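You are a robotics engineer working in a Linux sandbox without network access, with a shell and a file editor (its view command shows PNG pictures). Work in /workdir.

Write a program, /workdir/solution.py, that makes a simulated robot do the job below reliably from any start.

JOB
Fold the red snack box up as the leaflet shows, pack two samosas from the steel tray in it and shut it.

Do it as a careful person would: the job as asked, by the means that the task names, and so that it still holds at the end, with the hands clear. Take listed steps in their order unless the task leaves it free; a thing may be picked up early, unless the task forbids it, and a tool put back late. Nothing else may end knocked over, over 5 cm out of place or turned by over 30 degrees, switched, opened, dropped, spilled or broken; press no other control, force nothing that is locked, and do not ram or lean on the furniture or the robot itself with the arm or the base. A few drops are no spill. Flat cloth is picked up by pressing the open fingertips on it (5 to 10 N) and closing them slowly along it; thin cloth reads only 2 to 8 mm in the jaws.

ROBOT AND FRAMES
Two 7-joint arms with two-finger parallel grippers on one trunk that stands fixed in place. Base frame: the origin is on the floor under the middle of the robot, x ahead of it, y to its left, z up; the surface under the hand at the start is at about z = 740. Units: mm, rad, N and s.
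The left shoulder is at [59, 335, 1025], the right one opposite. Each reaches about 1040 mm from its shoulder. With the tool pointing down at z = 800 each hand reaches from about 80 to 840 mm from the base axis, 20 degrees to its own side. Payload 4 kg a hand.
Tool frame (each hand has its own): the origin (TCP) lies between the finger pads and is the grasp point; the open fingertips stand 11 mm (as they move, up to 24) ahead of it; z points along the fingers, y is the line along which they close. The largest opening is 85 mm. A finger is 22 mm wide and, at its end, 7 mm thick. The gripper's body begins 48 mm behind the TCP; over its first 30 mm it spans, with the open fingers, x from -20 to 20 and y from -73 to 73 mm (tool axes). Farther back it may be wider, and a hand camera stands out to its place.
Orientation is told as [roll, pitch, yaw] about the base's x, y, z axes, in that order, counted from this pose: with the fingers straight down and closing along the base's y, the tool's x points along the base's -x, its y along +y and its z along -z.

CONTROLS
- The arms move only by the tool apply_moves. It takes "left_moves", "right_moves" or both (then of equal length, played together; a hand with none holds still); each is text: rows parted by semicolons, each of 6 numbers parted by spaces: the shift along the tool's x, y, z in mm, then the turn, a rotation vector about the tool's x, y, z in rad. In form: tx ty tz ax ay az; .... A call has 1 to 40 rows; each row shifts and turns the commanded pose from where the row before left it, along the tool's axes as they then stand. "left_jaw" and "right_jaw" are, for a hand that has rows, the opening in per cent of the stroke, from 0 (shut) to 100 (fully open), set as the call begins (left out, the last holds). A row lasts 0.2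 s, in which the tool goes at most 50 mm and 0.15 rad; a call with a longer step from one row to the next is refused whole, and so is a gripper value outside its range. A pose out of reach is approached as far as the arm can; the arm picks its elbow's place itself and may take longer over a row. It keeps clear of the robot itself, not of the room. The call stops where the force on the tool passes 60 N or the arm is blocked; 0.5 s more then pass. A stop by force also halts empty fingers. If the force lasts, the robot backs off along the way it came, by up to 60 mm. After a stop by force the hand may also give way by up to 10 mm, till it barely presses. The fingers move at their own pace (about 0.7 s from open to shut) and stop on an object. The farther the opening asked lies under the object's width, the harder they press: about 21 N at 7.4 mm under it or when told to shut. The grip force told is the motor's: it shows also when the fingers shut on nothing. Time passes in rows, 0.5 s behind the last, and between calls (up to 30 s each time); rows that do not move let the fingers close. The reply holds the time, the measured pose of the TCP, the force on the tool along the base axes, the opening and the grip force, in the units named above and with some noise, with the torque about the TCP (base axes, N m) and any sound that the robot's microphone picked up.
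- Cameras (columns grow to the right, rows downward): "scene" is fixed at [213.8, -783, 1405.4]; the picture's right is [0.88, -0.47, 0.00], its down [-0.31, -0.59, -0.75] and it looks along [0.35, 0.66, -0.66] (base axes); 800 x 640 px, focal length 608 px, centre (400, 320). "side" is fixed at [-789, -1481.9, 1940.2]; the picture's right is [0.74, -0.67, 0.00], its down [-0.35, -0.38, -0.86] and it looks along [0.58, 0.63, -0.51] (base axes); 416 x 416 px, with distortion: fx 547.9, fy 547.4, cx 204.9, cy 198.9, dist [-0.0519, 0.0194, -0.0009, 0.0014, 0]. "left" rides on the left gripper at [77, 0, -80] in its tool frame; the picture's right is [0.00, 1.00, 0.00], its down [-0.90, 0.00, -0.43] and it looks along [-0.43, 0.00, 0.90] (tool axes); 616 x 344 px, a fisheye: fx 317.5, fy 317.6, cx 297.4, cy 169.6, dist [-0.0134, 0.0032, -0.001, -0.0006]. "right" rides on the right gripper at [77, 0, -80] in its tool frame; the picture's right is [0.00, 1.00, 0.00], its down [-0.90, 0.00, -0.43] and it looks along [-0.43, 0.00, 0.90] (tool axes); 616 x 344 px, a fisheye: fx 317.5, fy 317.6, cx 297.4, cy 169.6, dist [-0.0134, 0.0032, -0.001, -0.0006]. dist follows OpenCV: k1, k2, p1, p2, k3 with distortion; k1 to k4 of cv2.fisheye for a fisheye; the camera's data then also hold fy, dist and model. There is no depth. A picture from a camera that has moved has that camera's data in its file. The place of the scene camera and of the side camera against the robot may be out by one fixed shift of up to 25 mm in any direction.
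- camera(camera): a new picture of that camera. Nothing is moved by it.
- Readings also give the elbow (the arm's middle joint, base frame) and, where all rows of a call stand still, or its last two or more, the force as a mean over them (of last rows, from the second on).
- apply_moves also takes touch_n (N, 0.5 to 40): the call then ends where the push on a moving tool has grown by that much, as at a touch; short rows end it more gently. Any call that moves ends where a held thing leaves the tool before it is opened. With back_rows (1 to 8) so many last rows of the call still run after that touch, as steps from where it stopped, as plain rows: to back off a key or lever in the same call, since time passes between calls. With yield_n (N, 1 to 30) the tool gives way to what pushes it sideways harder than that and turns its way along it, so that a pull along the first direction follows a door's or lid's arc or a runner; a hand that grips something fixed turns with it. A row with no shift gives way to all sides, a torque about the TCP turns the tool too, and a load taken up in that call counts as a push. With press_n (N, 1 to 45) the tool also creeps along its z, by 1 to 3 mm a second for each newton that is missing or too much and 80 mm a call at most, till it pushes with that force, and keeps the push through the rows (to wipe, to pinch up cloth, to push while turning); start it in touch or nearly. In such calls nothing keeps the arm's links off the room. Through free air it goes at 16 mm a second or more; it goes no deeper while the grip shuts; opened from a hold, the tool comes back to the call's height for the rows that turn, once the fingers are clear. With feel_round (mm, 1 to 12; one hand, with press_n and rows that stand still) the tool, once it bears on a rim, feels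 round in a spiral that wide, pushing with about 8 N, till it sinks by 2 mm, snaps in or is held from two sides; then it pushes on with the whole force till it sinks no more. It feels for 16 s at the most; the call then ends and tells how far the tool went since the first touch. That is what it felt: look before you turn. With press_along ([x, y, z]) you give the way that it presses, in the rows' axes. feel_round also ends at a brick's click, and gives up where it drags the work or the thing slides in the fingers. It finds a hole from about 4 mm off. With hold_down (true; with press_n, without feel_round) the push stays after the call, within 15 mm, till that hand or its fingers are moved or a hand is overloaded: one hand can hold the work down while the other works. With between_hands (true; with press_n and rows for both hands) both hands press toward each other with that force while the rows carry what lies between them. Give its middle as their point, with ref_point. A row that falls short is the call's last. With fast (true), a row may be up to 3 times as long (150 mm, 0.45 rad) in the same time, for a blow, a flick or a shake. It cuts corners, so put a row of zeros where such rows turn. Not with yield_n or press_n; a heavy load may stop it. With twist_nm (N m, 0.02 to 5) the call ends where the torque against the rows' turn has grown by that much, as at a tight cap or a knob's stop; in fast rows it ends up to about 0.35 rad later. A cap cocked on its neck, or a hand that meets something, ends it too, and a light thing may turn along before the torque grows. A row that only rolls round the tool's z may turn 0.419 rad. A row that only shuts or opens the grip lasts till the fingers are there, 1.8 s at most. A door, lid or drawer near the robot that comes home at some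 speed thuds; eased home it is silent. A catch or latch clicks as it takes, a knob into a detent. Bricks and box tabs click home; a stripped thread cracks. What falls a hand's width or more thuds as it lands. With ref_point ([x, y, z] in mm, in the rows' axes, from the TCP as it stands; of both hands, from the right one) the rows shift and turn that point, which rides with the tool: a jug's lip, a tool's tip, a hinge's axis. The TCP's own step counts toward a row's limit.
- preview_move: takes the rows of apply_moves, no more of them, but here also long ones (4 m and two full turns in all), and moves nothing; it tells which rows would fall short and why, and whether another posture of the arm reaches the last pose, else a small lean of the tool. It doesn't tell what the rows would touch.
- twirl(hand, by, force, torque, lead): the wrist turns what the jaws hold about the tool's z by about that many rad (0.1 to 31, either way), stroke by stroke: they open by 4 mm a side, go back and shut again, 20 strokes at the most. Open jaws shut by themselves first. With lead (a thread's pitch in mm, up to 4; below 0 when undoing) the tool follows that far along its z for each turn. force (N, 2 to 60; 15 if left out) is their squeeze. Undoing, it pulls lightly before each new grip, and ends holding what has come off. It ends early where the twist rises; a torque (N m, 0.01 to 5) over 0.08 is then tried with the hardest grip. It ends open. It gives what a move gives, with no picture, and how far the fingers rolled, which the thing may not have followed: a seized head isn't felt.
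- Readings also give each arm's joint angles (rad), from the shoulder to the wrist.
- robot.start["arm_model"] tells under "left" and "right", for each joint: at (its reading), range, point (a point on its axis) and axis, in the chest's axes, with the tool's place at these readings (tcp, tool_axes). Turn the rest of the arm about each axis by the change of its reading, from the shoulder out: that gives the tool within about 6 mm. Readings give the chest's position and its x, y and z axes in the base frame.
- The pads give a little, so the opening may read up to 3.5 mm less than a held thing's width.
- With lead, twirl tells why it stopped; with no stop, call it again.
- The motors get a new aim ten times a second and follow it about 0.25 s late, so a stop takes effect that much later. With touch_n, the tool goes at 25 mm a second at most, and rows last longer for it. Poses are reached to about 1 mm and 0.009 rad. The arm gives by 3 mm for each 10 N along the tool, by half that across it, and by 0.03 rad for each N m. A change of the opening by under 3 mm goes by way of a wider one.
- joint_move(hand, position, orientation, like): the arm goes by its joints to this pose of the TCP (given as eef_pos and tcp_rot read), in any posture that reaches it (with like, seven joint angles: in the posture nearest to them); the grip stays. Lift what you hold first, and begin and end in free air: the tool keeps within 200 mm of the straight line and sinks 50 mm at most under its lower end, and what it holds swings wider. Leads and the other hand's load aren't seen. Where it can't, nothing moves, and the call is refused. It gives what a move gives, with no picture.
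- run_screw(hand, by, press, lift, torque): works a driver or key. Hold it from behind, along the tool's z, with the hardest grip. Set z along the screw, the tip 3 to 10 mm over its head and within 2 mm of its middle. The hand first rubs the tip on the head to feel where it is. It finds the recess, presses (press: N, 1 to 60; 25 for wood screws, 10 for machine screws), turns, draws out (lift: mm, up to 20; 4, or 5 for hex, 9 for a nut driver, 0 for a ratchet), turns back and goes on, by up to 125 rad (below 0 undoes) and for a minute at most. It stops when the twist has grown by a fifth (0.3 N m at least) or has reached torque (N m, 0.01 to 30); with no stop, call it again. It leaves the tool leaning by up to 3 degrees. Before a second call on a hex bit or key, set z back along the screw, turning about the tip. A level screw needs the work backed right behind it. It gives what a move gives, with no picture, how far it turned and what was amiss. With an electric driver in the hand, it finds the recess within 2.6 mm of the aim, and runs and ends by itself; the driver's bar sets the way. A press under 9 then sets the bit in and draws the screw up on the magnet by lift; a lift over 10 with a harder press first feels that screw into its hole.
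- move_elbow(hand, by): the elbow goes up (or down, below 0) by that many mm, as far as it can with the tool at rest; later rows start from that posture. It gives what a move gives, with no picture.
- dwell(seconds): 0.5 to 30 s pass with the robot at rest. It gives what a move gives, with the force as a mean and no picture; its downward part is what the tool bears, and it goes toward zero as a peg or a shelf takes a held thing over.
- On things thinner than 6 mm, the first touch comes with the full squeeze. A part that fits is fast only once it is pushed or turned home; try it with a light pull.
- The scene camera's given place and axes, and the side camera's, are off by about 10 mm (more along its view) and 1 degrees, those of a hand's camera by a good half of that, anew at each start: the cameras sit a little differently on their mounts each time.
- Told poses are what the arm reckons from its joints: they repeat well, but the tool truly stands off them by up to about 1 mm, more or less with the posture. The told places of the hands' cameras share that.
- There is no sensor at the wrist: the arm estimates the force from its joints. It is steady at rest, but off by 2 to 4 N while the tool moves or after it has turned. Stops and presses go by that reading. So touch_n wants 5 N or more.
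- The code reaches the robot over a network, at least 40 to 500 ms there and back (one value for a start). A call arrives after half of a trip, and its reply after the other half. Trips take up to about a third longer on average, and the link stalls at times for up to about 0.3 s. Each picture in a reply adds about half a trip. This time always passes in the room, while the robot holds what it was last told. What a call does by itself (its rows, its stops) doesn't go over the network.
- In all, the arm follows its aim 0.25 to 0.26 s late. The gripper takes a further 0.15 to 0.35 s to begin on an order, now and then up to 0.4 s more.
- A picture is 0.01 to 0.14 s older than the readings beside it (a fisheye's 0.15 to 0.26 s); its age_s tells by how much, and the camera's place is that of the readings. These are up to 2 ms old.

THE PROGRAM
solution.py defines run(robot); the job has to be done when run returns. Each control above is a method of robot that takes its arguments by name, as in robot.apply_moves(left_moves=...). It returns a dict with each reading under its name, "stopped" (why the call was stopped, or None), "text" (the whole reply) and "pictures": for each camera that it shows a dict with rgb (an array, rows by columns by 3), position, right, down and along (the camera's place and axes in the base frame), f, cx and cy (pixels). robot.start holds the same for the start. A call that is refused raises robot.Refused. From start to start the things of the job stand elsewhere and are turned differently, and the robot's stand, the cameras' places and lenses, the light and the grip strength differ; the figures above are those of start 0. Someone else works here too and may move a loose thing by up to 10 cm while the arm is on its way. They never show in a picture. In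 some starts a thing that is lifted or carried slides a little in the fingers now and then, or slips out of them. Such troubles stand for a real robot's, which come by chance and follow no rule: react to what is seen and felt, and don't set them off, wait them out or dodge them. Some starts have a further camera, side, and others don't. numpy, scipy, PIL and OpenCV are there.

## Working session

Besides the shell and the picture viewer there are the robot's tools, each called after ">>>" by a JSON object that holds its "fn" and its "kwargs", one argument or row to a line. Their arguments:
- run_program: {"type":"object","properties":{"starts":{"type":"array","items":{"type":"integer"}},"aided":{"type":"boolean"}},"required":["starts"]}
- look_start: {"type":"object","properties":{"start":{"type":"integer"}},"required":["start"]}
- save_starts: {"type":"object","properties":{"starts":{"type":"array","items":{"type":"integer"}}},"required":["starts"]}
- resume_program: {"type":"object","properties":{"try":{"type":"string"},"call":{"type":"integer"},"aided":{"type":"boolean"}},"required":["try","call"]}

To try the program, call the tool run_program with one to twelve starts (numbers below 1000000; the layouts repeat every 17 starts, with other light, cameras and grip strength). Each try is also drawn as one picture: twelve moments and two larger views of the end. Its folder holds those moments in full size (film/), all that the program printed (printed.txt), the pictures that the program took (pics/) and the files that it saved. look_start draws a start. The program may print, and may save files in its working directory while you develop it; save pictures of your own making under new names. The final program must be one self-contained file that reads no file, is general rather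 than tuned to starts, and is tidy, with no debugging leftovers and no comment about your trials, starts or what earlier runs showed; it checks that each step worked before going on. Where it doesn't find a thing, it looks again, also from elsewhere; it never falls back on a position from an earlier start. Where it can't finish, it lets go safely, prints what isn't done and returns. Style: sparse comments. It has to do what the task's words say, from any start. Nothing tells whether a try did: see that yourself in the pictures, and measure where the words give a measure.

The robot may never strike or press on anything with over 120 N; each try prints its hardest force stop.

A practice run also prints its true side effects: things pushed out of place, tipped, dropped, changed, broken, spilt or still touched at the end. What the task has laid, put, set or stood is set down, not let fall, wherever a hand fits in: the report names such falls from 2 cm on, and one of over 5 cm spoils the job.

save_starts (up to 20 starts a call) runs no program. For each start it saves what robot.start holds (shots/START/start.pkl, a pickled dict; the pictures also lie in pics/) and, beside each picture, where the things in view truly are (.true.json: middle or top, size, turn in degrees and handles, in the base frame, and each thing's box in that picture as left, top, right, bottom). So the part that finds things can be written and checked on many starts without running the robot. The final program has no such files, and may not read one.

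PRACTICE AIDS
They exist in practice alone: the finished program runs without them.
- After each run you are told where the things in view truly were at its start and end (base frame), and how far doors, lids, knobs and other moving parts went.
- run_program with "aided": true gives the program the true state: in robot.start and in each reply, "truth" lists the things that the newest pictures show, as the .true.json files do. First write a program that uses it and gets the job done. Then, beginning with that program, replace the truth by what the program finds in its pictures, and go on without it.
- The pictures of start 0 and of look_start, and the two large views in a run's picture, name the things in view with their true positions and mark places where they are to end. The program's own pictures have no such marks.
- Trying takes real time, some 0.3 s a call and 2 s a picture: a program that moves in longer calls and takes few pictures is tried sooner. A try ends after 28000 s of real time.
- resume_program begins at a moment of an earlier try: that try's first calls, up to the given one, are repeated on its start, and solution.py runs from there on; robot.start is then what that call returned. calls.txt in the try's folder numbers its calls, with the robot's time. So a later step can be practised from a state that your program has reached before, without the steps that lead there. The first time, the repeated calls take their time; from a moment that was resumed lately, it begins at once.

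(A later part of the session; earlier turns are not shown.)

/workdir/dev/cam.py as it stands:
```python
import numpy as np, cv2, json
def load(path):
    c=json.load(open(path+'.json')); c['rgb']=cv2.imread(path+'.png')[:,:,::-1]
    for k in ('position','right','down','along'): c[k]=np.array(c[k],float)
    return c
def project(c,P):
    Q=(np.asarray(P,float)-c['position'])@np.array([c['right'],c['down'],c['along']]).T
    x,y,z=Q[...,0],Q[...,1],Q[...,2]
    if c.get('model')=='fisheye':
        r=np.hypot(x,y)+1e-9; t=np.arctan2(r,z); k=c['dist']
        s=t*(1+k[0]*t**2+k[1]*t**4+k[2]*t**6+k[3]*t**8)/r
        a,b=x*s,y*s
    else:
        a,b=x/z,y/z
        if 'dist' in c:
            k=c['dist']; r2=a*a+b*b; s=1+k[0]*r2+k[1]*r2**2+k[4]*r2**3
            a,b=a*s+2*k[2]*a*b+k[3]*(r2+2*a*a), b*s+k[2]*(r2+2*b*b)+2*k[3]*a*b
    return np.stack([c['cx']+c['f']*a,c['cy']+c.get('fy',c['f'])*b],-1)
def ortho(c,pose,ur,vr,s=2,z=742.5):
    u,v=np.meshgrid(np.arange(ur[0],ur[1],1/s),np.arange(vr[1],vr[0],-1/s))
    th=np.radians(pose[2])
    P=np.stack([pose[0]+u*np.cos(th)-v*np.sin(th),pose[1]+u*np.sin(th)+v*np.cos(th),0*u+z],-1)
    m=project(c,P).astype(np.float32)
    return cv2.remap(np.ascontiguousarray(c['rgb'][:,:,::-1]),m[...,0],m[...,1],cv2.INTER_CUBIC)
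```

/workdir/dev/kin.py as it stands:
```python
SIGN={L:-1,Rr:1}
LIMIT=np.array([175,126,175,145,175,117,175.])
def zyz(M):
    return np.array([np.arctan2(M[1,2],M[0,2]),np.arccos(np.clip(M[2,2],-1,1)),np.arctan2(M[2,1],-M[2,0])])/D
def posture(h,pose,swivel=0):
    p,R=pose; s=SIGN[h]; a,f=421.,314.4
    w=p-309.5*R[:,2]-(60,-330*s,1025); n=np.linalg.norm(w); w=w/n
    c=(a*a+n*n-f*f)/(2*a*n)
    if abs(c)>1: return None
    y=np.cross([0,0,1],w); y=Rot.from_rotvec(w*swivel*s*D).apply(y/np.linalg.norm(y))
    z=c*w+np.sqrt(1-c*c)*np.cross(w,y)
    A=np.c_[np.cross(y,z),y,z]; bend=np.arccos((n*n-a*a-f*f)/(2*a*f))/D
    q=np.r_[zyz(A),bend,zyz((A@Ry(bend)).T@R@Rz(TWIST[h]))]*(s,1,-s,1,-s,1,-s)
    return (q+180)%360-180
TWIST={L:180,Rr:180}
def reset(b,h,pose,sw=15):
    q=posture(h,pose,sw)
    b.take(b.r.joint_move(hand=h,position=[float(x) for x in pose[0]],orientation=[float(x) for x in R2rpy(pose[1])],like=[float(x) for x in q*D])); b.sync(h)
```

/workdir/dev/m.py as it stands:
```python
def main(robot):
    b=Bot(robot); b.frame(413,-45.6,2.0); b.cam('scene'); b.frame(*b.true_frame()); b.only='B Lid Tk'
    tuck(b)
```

>>> {"fn": "resume_program", "kwargs": {
  "try": "050_start14",
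  "call": 182,
  "aided": true
}}

```text
start 14: the program ran to its end; ended at 465 s after 22 calls; force stops 0; side effects: none; picture: runs/053_start14/film.png
truly, at the start (base frame, mm): red snack box middle [411.0, -46.0, 741.0], turned -178.0 degrees; samosa middle [455.0, 287.0, 753.0], turned -8.0 degrees; red snack box inside top [411.0, -48.0, 743.0], turned -178.0 degrees; samosa middle [484.0, 365.0, 753.0], turned 152.0 degrees; steel tray middle [471.0, 327.0, 745.0], turned -20.0 degrees; red snack box left back ear middle [536.0, -157.0, 741.0], turned to 0.0 degrees (shut 90.0, open 0.0); red baby t-shirt middle [723.0, 417.0, 760.0], its own corners (two of the hem, then the upper outer ends) [[679.0, 438.0, 741.0], [711.0, 435.0, 742.0], [661.0, 448.0, 743.0], [754.0, 363.0, 741.0]], the middle of its top edge [730.0, 486.0, 742.0], 28% lying open; red snack box left side middle [533.0, -42.0, 741.0], turned to 0.0 degrees (shut 90.0, open 0.0); leaflet middle [742.0, -67.0, 873.0], turned -87.0 degrees; red snack box back wall middle [415.0, -162.0, 741.0], turned to -0.0 degrees (shut 90.0, open 0.0); red snack box left lid wing middle [530.0, -273.0, 741.0], turned to 0.0 degrees (shut 90.0, open 0.0); red snack box lid middle [419.0, -273.0, 741.0], turned to 0.0 degrees (shut 90.0, open 0.0); red snack box left front ear middle [528.0, 76.0, 741.0], turned to -0.0 degrees (shut 90.0, open 0.0); red snack box right back ear middle [294.0, -165.0, 741.0], turned to 0.0 degrees (shut 90.0, open 0.0); red snack box front wall middle [408.0, 70.0, 741.0], turned to -0.0 degrees (shut 90.0, open 0.0); red snack box inner wall middle [406.0, 126.0, 741.0], turned to 0.0 degrees (shut 90.0, open 0.0)
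truly, at the end (base frame, mm): red snack box middle [414.0, -33.0, 741.0], turned -177.0 degrees; samosa middle [455.0, 287.0, 753.0], turned -8.0 degrees; samosa middle [484.0, 365.0, 753.0], turned 152.0 degrees; red snack box wall top middle [410.0, 56.0, 790.0], turned to 90.7 degrees (shut 90.0, open 0.0); red snack box front wall middle [410.0, 59.0, 766.0], turned to 89.4 degrees (shut 90.0, open 0.0); red snack box back wall middle [418.0, -125.0, 766.0], turned to 87.5 degrees (shut 90.0, open 0.0); red snack box inner wall middle [410.0, 52.0, 766.0], turned to 88.6 degrees (shut 90.0, open 0.0); red snack box lid flap middle [410.0, 48.0, 768.0], turned to 86.4 degrees (shut 90.0, open 0.0); red snack box right front ear middle [342.0, 53.0, 766.0], turned to 89.6 degrees (shut 90.0, open 0.0); red snack box left back ear middle [487.0, -118.0, 766.0], turned to 89.4 degrees (shut 90.0, open 0.0); red snack box lid middle [414.0, -40.0, 789.0], turned to 93.2 degrees (shut 90.0, open 0.0); red snack box right lid wing middle [326.0, -41.0, 771.0], turned to 100.5 degrees (shut 90.0, open 0.0); red snack box left lid wing middle [504.0, -32.0, 770.0], turned to 96.7 degrees (shut 90.0, open 0.0); red snack box left side middle [511.0, -28.0, 766.0], turned to 89.4 degrees (shut 90.0, open 0.0); red snack box right side middle [317.0, -37.0, 766.0], turned to 89.4 degrees (shut 90.0, open 0.0); steel tray middle [471.0, 327.0, 745.0], turned -20.0 degrees
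truly, parts that move: red snack box left back ear turns from 90 (shut) to 0 (open) degrees: 0 at the start, 0 to 89.7 on the way, 89.4 at the end; red snack box left side turns from 90 (shut) to 0 (open) degrees: 0 at the start, 0 to 89.4 on the way, 89.4 at the end; red snack box back wall turns from 90 (shut) to 0 (open) degrees: -0 at the start, -0 to 87.5 on the way, 87.5 at the end; red snack box left lid wing turns from 90 (shut) to 0 (open) degrees: 0 at the start, 0 to 97.3 on the way, 96.7 at the end; red snack box lid turns from 90 (shut) to 0 (open) degrees: 0 at the start, 0 to 93.2 on the way, 93.2 at the end; red snack box left front ear turns from 90 (shut) to 0 (open) degrees: -0 at the start, -0 to -0 on the way, -0 at the end; red snack box right back ear turns from 90 (shut) to 0 (open) degrees: 0 at the start, 0 to 89.8 on the way, 89.4 at the end; red snack box front wall turns from 90 (shut) to 0 (open) degrees: -0 at the start, -0 to 89.4 on the way, 89.4 at the end
#2 on l p[ -0.2  81.5 119.4] F[0.4 0.2 0.7] o32.9 B=85 Lid=67.6 Tk=54.9 | box 0.4 -1.0 0.0 z0 t0
#3 back r p[  0.3 -95.   39.3] F[-0.6 -2.5  0.2] o0.0 B=84.6 Lid=66.9 Tk=59.4 | box 0.7 1.2 0.1 z1 t0
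#4 67 75 r[  0.5 -95.3  39.5] l p[  0.   75.3 113. ] F[-1.5  2.2  0.3] o33.2 B=84 Lid=67.5 Tk=77.3 | box 0.7 1.2 0.1 z0 t0
#5 69 95 r[  0.5 -95.5  39.5] l p[  0.1  70.  102.9] F[-1.1  4.3 -0.3] o33.2 B=84.2 Lid=69 Tk=93.3 | box 1.0 1.0 0.0 z0 t0
#6 74 102 r[  0.4 -96.1  39.6] l p[-0.1 72.  89.2] F[-0.1  4.7  1.3] o33.9 B=85.1 Lid=73.1 Tk=96.4 | box 0.8 -0.0 0.1 z0 t0
#7 79 100 r[  0.4 -96.1  39.7] l p[ 0.1 74.8 74.5] F[0.9 2.1 1.6] o33.9 B=85.9 Lid=78 Tk=96.1 | box 0.8 -0.8 0.1 z0 t0
#8 84 96 r[  0.5 -96.1  39.7] l p[-0.4 78.  59.7] F[0.7 4.6 0.1] o33.9 B=86.6 Lid=83.1 Tk=92.1 | box 0.6 -1.0 0.1 z0 t0
#9 in l p[-0.4 78.  59.7] F[0.7 4.6 0.1] o33.9 B=86.6 Lid=83.1 Tk=92.1 | box 0.6 -1.0 0.1 z0 t0
#10 open l p[-0.7 50.  76.8] F[-0.4  0.2 -0.1] o61.6 B=86.7 Lid=84.2 Tk=91.2 | box 0.4 1.0 0.0 z0 t0
#11 66 l p[-0.1 51.5 66.3] F[-0.4  2.   2. ] o61.6 B=87 Lid=87.1 Tk=90.5 | box 0.3 1.2 0.0 z0 t0
#12 58 l p[ 0.2 51.4 58.9] F[-0.2  2.3  2.6] o61.6 B=87.2 Lid=89.8 Tk=89.1 | box 0.2 1.0 0.0 z0 t0
#13 52 l p[ 0.1 51.6 53.3] F[-1.1  2.6  2. ] o61.6 B=87.4 Lid=91.9 Tk=87.6 | box 0.2 1.0 0.0 z0 t0
#14 49 l p[ 0.2 51.6 49.7] F[-1.5  2.   0.3] o61.6 B=87.5 Lid=93.2 Tk=86.4 | box 0.2 1.0 0.0 z0 t0
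#15 held l p[ 0.2 81.  40. ] F[-1.4  1.6 -0.4] o61.6 B=87.5 Lid=93.2 Tk=86.4 | box 0.2 1.0 0.0 z0 t0
#18 off  B=87.5 Lid=93.2 Tk=86.4 | box 0.2 1.0 0.0 z0 t0
#22 later  B=87.5 Lid=93.2 Tk=86.4 | box 0.2 1.0 0.0 z0 t0
```

```bash
cd /workdir
python3 - <<'EOF'
import cv2,glob,numpy as np
a=cv2.imread(sorted(glob.glob('/workdir/runs/053_start14/pics/*scene.png'))[-1])[150:494,200:600]
b=cv2.imread(sorted(glob.glob('/workdir/runs/053_start14/pics/*left.png'))[-1])
cv2.imwrite('/workdir/pics/s.png',np.hstack([a,b]))
EOF
```

```text
(no output)
```

View /workdir/pics/s.png

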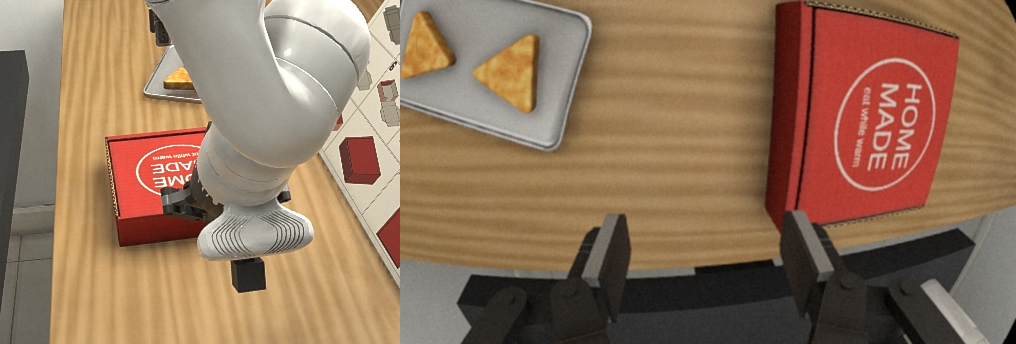

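```bash
cd /workdir; python3 - <<'EOF'
import cv2,numpy as np
ims=[]
for i in range(17):
    a=cv2.resize(cv2.imread('shots/%d/pics/000_scene.png'%i),(300,240),interpolation=cv2.INTER_AREA)
    b=cv2.resize(cv2.imread('shots/%d/pics/000_right.png'%i),(300,168),interpolation=cv2.INTER_AREA)
    im=np.vstack([a,b]); cv2.putText(im,str(i),(4,20),0,0.7,(0,0,255),2); ims.append(im)
ims.append(ims[0]*0)
cv2.imwrite('pics/s.png',np.vstack([np.hstack(ims[i:i+6]) for i in range(0,18,6)]))
EOF
```

```text
(no output)
```

View /workdir/pics/s.png

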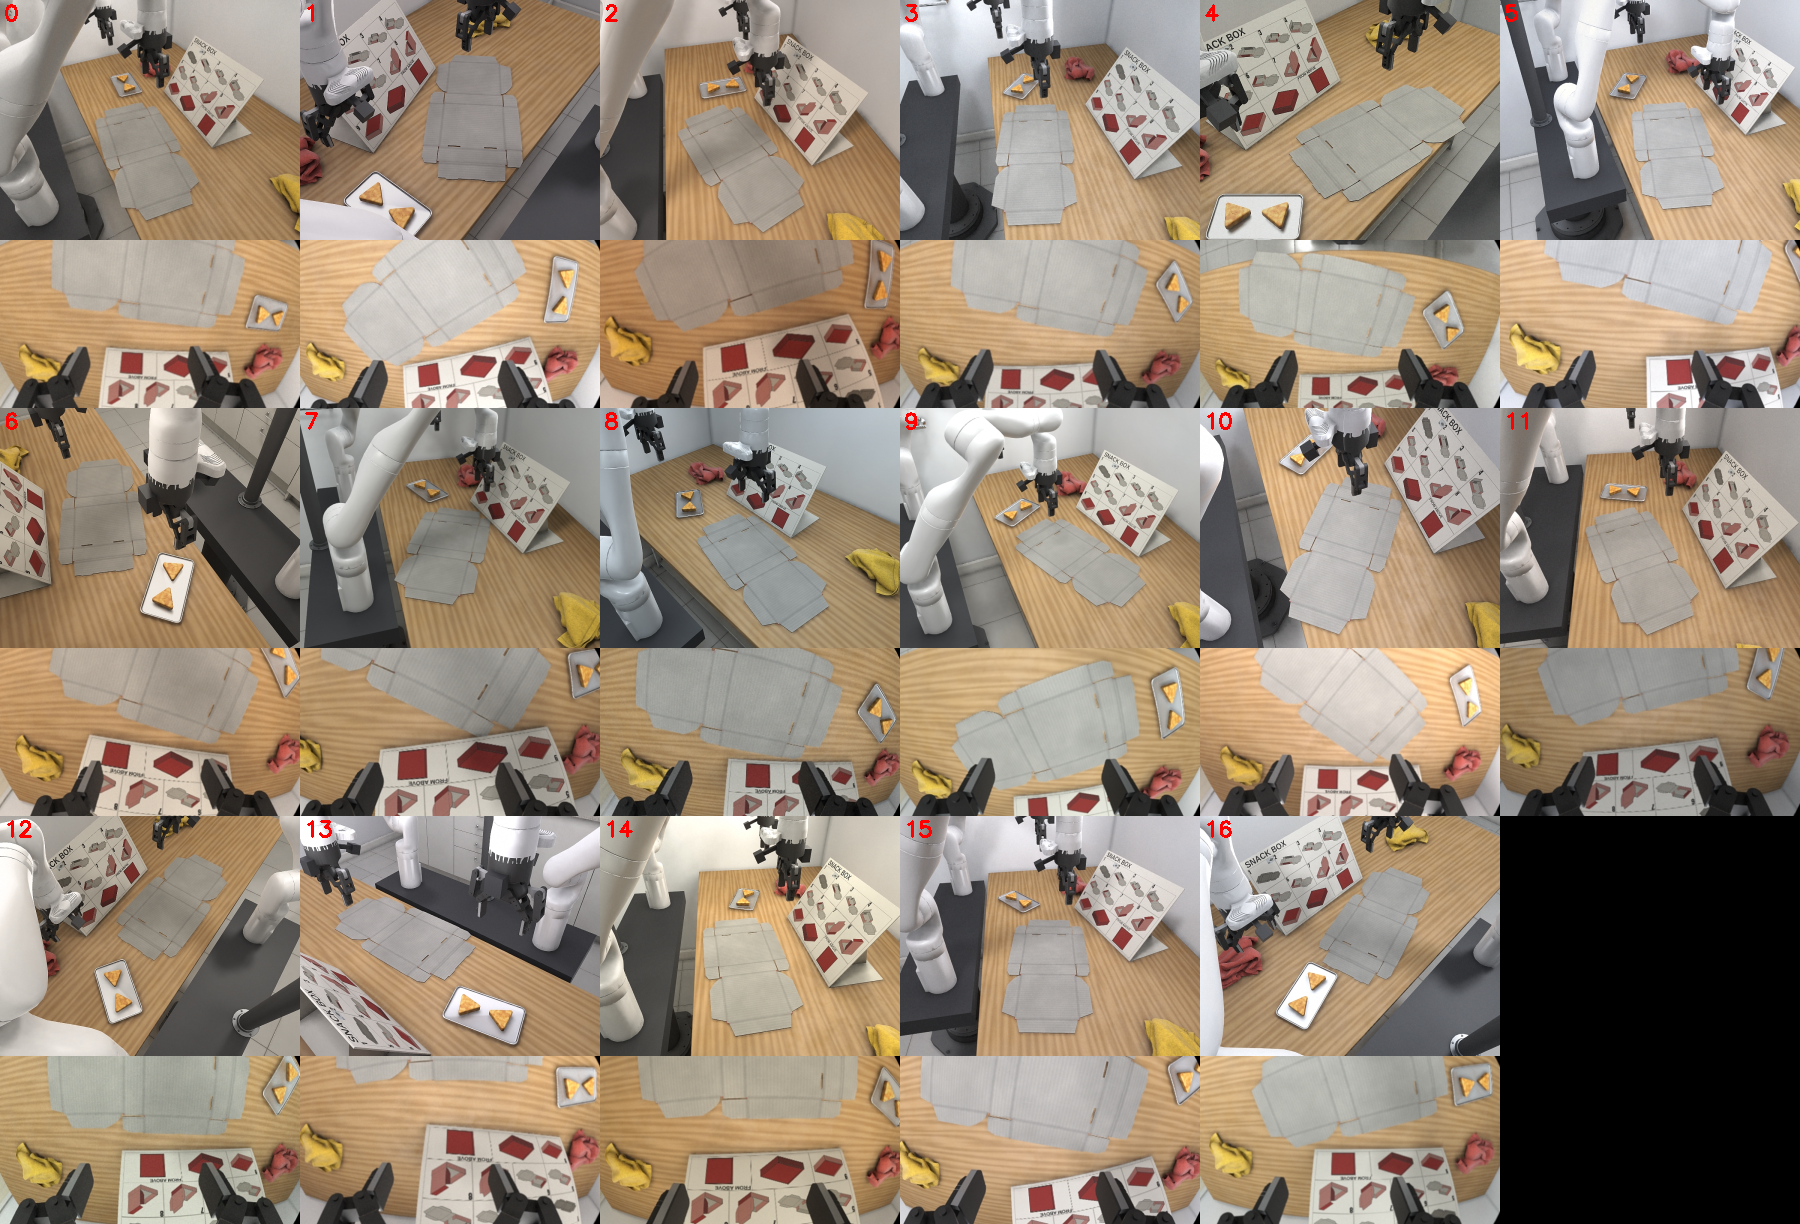

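```bash
cd /workdir; cat > /tmp/p.py <<'EOF'
import sys,glob,json; sys.path.insert(0,'/workdir/dev')
from cam import *
P=np.load('/workdir/dev/poses.npy'); ims=[]
for i in range(17):
    T={}
    for f in glob.glob('/workdir/shots/%d/pics/*.true.json'%i):
        for t in json.load(open(f))['things']: T.setdefault(t['name'],[]).append(t)
    c=load('/workdir/shots/%d/pics/000_scene'%i)
    im=ortho(c,P[i],(-290,290),(-430,430),0.5,740)
    def px(u,v): return (int((u+290)/2),int((430-v)/2))
    th=np.radians(P[i][2]); R=np.array([[np.cos(th),np.sin(th)],[-np.sin(th),np.cos(th)]])
    tr=T['steel tray'][0]; lf=T['leaflet'][0]
    if i==0: print(tr,lf,T['samosa'][0])
    for u,v in ((157,5),(-157,5),(0,210),(0,-375)): cv2.circle(im,px(u,v),4,(255,0,0),1)
    print(i,P[i],'tray',(R@(np.array(tr['centre'][:2])-P[i][:2])).round(),round((tr['yaw']-P[i][2])%180),'leaf',lf['centre'][:2],lf['yaw'])
    cv2.putText(im,str(i),(4,20),0,0.7,(0,0,255),2); ims.append(im)
ims.append(ims[0]*0)
cv2.imwrite('/workdir/pics/s.png',np.vstack([np.hstack(ims[i:i+6]) for i in range(0,18,6)]))
EOF
python3 /tmp/p.py
```

```text
Traceback (most recent call last):
  File "/tmp/p.py", line 12, in <module>
    tr=T['steel tray'][0]; lf=T['leaflet'][0]
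                              ~^^^^^^^^^^^
KeyError: 'leaflet'
```

View /workdir/pics/s.png

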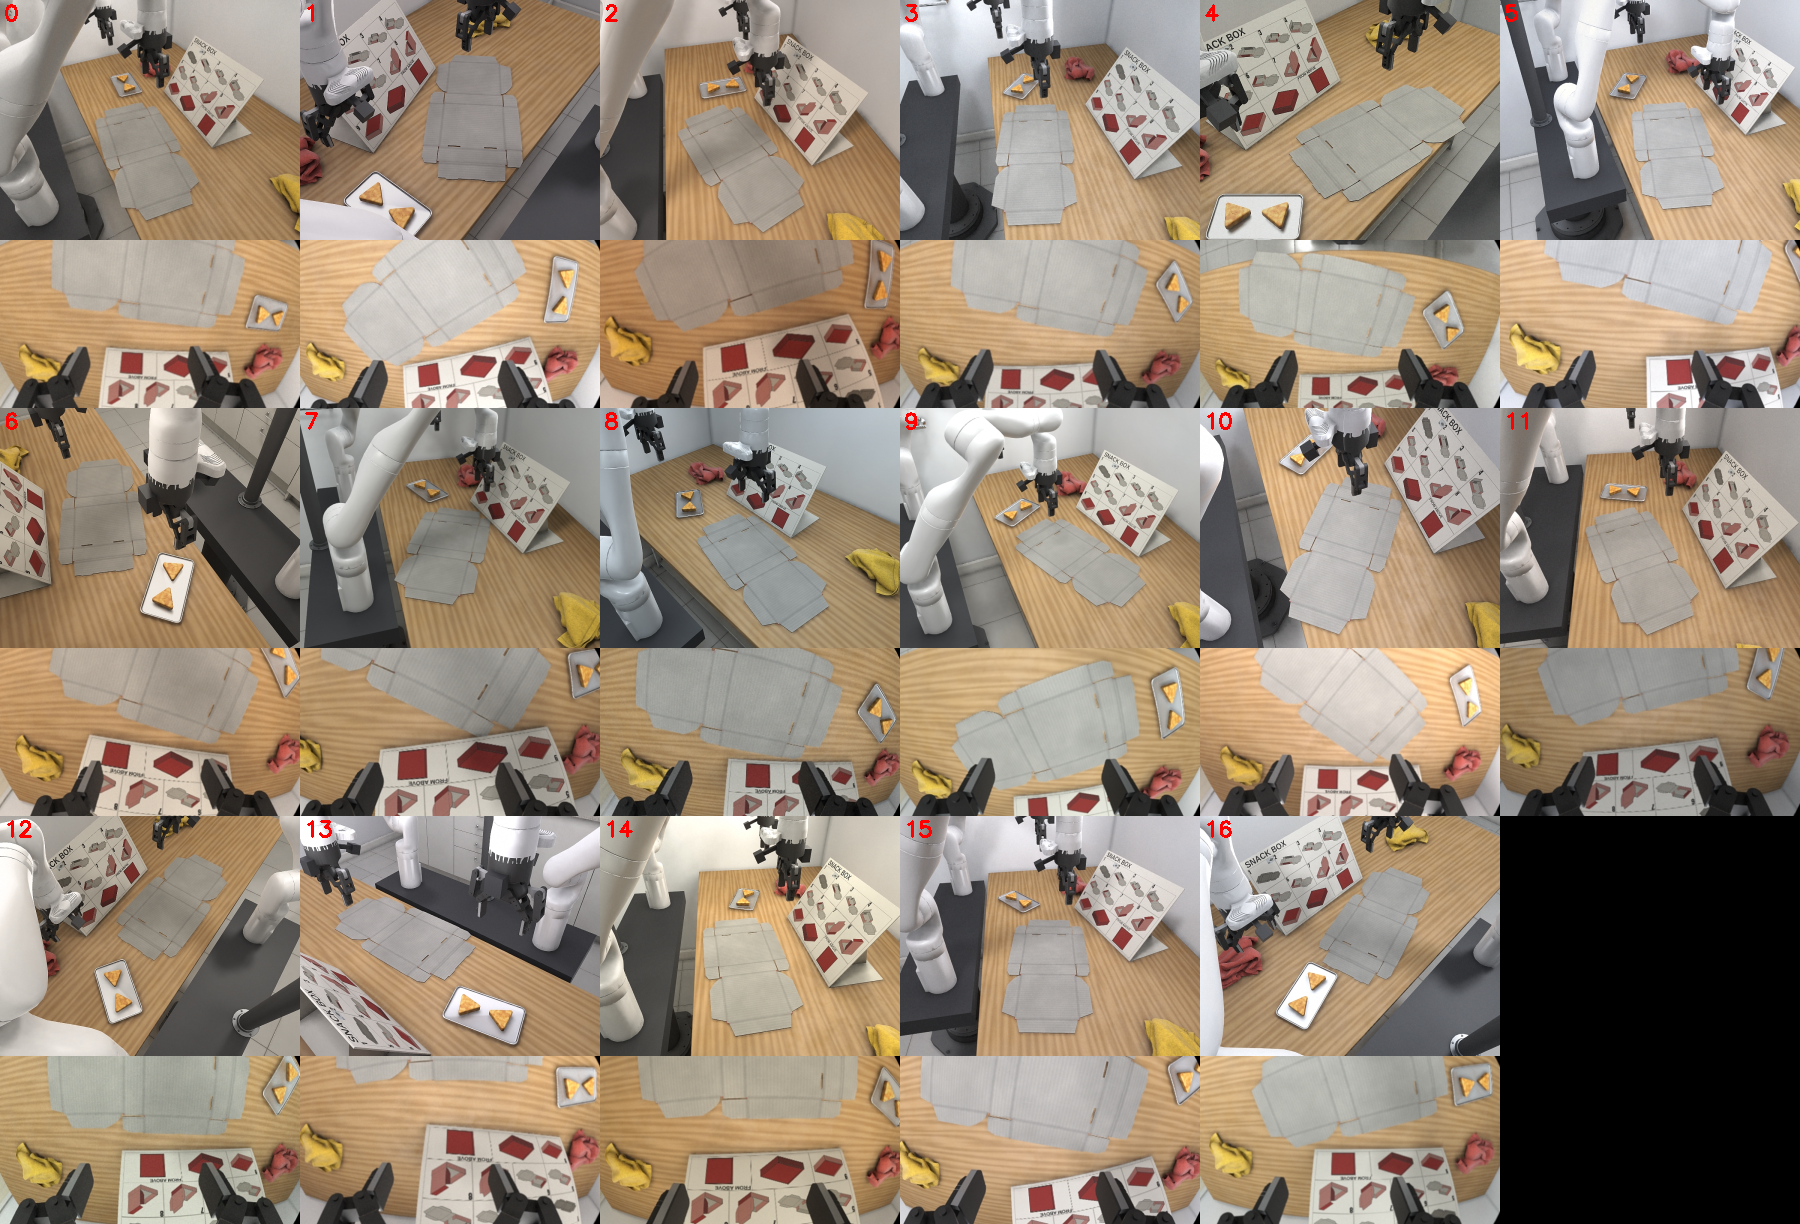

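```bash
cd /workdir; ls; ls dev; cat mk.sh; cat dev/base.py
```

```text
__pycache__
dev
mk.sh
pics
runs
shots
solution.py
start0
base.py
cam.py
geo0.py
kin.py
m.py
poses.npy
sheet.py
steps.py
t1.py
t2.py
#!/bin/sh
cd /workdir; cat dev/base.py dev/kin.py dev/steps.py dev/m.py > solution.py; python3 -m py_compile solution.py
import numpy as np, cv2, json, pickle, os
from scipy.spatial.transform import Rotation as Rot
np.set_printoptions(precision=1, suppress=True, linewidth=200)
R0 = np.diag([-1.0, 1.0, -1.0])
def rpy2R(r): return Rot.from_euler('xyz', r).as_matrix() @ R0
def R2rpy(R): return Rot.from_matrix(R @ R0).as_euler('xyz')
D = np.pi/180
def Rx(a): return Rot.from_rotvec([a*D,0,0]).as_matrix()
def Ry(a): return Rot.from_rotvec([0,a*D,0]).as_matrix()
def Rz(a): return Rot.from_rotvec([0,0,a*D]).as_matrix()
L,Rr='left','right'
SHORT={'left side':'Sf','right side':'Sn','left front ear':'Eff','right front ear':'Efn','left back ear':'Ebf','right back ear':'Ebn','front wall':'F','wall top':'T','inner wall':'I','back wall':'B','lid':'Lid','left lid wing':'Wf','right lid wing':'Wn','lid flap':'Tk'}
GEO={'back wall':(0,-91.6),'front wall':(0,91.6),'left side':(96.5,0),'right side':(-96.5,0)}
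def tipz(opening):
    return float(np.interp(opening,[0,15,30,45,60,75,85],[24.2,24.2,23.4,21.7,18.9,14.7,11]))

CUT={L:-30,Rr:20}
def ori(psi,lu=0,lv=0): return Rx(-lv)@Ry(lu)@Rz(psi)
def split(h,R):
    Q=R@R0; up=Q[:,2]; ax=np.cross([0,0,1],up); n=np.linalg.norm(ax)
    sw=ax/n*np.arctan2(n,up[2]) if n>1e-9 else np.zeros(3)
    T=Rot.from_rotvec(sw).as_matrix().T@Q
    return sw,(np.arctan2(T[1,0],T[0,0])/D-CUT[h])%360+CUT[h]
def join(sw,psi): return Rot.from_rotvec(sw).as_matrix()@Rz(psi)@R0
class Short(Exception): pass
class Bot:
    def __init__(s, robot):
        s.r = robot; s.last = robot.start; s.truth=robot.start.get('truth',[])
        if 'left_eef_pos' not in s.last: s.last=robot.dwell(seconds=0.5)
        s.cmd = {h: s.meas(h) for h in (L,Rr)}
        s.o=np.array([0,0,740.]); s.B=np.eye(3); s.n=0; s.bias={}; s.only=None
    def frame(s,x,y,th): s.o=np.array([x,y,740.]); s.B=Rz(th)
    def true_frame(s):
        T={t['name'][14:]:t for t in s.truth if 'snack' in t['name']}
        if '' not in T: return None
        A=[(0,0)]+[GEO[k] for k in GEO if k in T]; P=[T['']['centre'][:2]]+[T[k]['pivot'][:2] for k in GEO if k in T]
        A=np.array(A,float);P=np.array(P,float); a=A-A.mean(0);p=P-P.mean(0)
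        th=np.arctan2((a[:,0]*p[:,1]-a[:,1]*p[:,0]).sum(),(a*p).sum())/D if len(A)>2 else T['']['yaw']%360-180
        c=P.mean(0)-Rz(th)[:2,:2]@A.mean(0)
        return c[0],c[1],th
    def state(s):
        T={t['name'][14:]:t for t in s.truth if 'snack' in t['name']}
        f=s.true_frame()
        out=' '.join('%s=%.4g'%(v,T[k]['now']) for k,v in SHORT.items() if k in T and abs(T[k]['now'])>0.5 and (not s.only or v in s.only.split()))
        if f:
            q=s.B.T@(np.array([f[0],f[1],740])-s.o)
            out+=' | box %.1f %.1f %.1f z%d t%s'%(q[0],q[1],f[2]-np.arctan2(s.B[1,0],s.B[0,0])/D,T['']['centre'][2]-741,T['']['tilt'])
        return out
    def meas(s, h):
        return np.array(s.last[h+'_eef_pos'], float), rpy2R(s.last[h+'_tcp_rot'])
    def force(s,h): return s.B.T@np.array(s.last[h+'_contact_force'])
    def pose(s,p,R,tip=(0,0,24.2)):
        R=s.B@R@R0
        return s.o+s.B@np.array(p,float)-R@np.array(tip,float), R
    def where(s,h,tip=(0,0,24.2)):
        p,R=s.meas(h); return s.B.T@(p+R@np.array(tip,float)-s.o)
    def log(s,tag,h=None,tip=(0,0,24.2)):
        x='' if h is None else '%s p%s F%s o%.1f'%(h[0],s.where(h,tip),s.force(h),s.last[h+'_opening'])
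        print('#%d'%s.n,tag,x,s.state())
    def take(s,r):
        s.n+=1
        if 'truth' in r: s.truth=r['truth']
        if 'left_eef_pos' in r: s.last=r
        for line in r['text'].split('\n'):
            if not line.startswith(('t:','left_','right_','chest','left joints','right joints','taken','stops so far')): print('   >>',line[:70] if 0 else line[:250]) if 'as much as was asked' not in line else 0
        return r
    def cam(s,*cs):
        for c in cs: r=s.take(s.r.camera(camera=c))
        return r['pictures'][c]
    def dwell(s,t=0.5): return s.take(s.r.dwell(seconds=t))
    def count(s,h,a,b,step,turn):
        w=np.linalg.norm(Rot.from_matrix(a[1].T@b[1]).as_rotvec())
        if w>0.7:
            (s0,p0),(s1,p1)=split(h,a[1]),split(h,b[1]); w=np.linalg.norm(s1-s0)+abs(p1-p0)*D
        return max(1,int(np.ceil(max(np.linalg.norm(b[0]-a[0])/step,w/turn))))
    def rows(s, h, a, b, n):
        (p,R),(q,S)=a,b
        w=Rot.from_matrix(R.T@S).as_rotvec()
        if np.linalg.norm(w)>0.7:
            (s0,p0),(s1,p1)=split(h,R),split(h,S)
            return [(p+(q-p)*k/n, join(s0+(s1-s0)*k/n,p0+(p1-p0)*k/n)) for k in range(1,n+1)]
        return [(p+(q-p)*k/n, R@Rot.from_rotvec(w*k/n).as_matrix()) for k in range(1,n+1)]
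    def unwind(s):
        W={}
        for h,sg in ((L,-1),(Rr,1)):
            j=s.last[h+'_joint angles'][6]; p,R=s.cmd[h]
            if abs(j)>2: W[h]=[(p,Rz(-sg*np.sign(j)*a)@R) for a in (35,70)]
        if W: s.go(**W)
    def text(s, a, path):
        out=[]
        for b in path:
            t=a[1].T@(b[0]-a[0]); w=Rot.from_matrix(a[1].T@b[1]).as_rotvec()
            out.append('%.3f %.3f %.3f %.5f %.5f %.5f'%(*t,*w)); a=b
        return '; '.join(out)
    def go(s, left=None, right=None, step=40, turn=0.14, **kw):
        W={h:(w if isinstance(w,list) else [w]) for h,w in ((L,left),(Rr,right)) if w is not None}
        m=max(len(w) for w in W.values())
        W={h:[s.cmd[h]]+w+[w[-1]]*(m-len(w)) for h,w in W.items()}
        path={h:[] for h in W}
        for i in range(m):
            n=max(s.count(h,w[i],w[i+1],step,turn) for h,w in W.items())
            for h,w in W.items(): path[h]+=s.rows(h,w[i],w[i+1],n)
        N=len(path[h])
        for k in range(0,N,40):
            s.take(s.r.apply_moves(**{h+'_moves':s.text(s.cmd[h],path[h][k:k+40]) for h in W},**kw))
            for h in W: s.cmd[h]=path[h][k:k+40][-1]
            if 'left the tool' in s.last['text']:
                s.sync(*W); return s.go(**{h:path[h][-1] for h in W},step=step,turn=turn,**kw)
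            if s.last['stopped'] or 'press_n' in kw or 'out of reach' in s.last['text']:
                for h in W: s.cmd[h]=s.meas(h)
            if 'out of reach' in s.last['text'] or (s.last['stopped'] and not ({'touch_n','press_n','twist_nm'}&set(kw))): s.log2('ABORT'); raise Short()
            if s.last['stopped']: break
        return s.last
    def mv(s,h,w,**kw):
        if 'jaw' in kw: kw[h+'_jaw']=kw.pop('jaw')
        return s.go(**{h:w},**kw)
    def hold(s,h,f=15,bias=(0,0)):
        s.shift(h,(0,0,-30),step=3,touch_n=5); s.bias[h]=bias
        return s.mv(h,s.rel(h,[(0,0,0)]*4+[(*bias,0)]*5),press_n=f,hold_down=True,press_along=s.along(h,(0,0,-1)))
    def release(s,h,up=100):
        u,v=s.bias.get(h,(0,0)); s.mv(h,s.rel(h,[(-u,-v,0),(-u,-v,10),(-u,-v,20),(-u,-v,30),(-u,-v,up)])); s.sync(h)
    def along(s,h,d): return [float(x) for x in s.cmd[h][1].T@s.B@np.array(d,float)]
    def rel(s,h,ds): return [(s.cmd[h][0]+s.B@np.array(d,float),s.cmd[h][1]) for d in ds]
    def sync(s,*hs):
        for h in hs: s.cmd[h]=s.meas(h)
    def log2(s,tag,tip=(0,0,24.2)):
        print('#%d'%s.n,tag,' '.join('%s%s F%s'%(h[0],s.where(h,tip),s.force(h)) for h in (L,Rr)),s.state())
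    def joints(s): print('  J',*[np.array(s.last[h+'_joint angles'])/D for h in (L,Rr)])
    def jaw(s,h,j,n=1): return s.mv(h,[s.cmd[h]]*n,jaw=j)
    def shift(s,h,d,**kw): return s.mv(h,(s.cmd[h][0]+s.B@np.array(d,float),s.cmd[h][1]),**kw)

def run(robot):
    try: main(robot)
    except Short: robot.camera(camera='scene')
```

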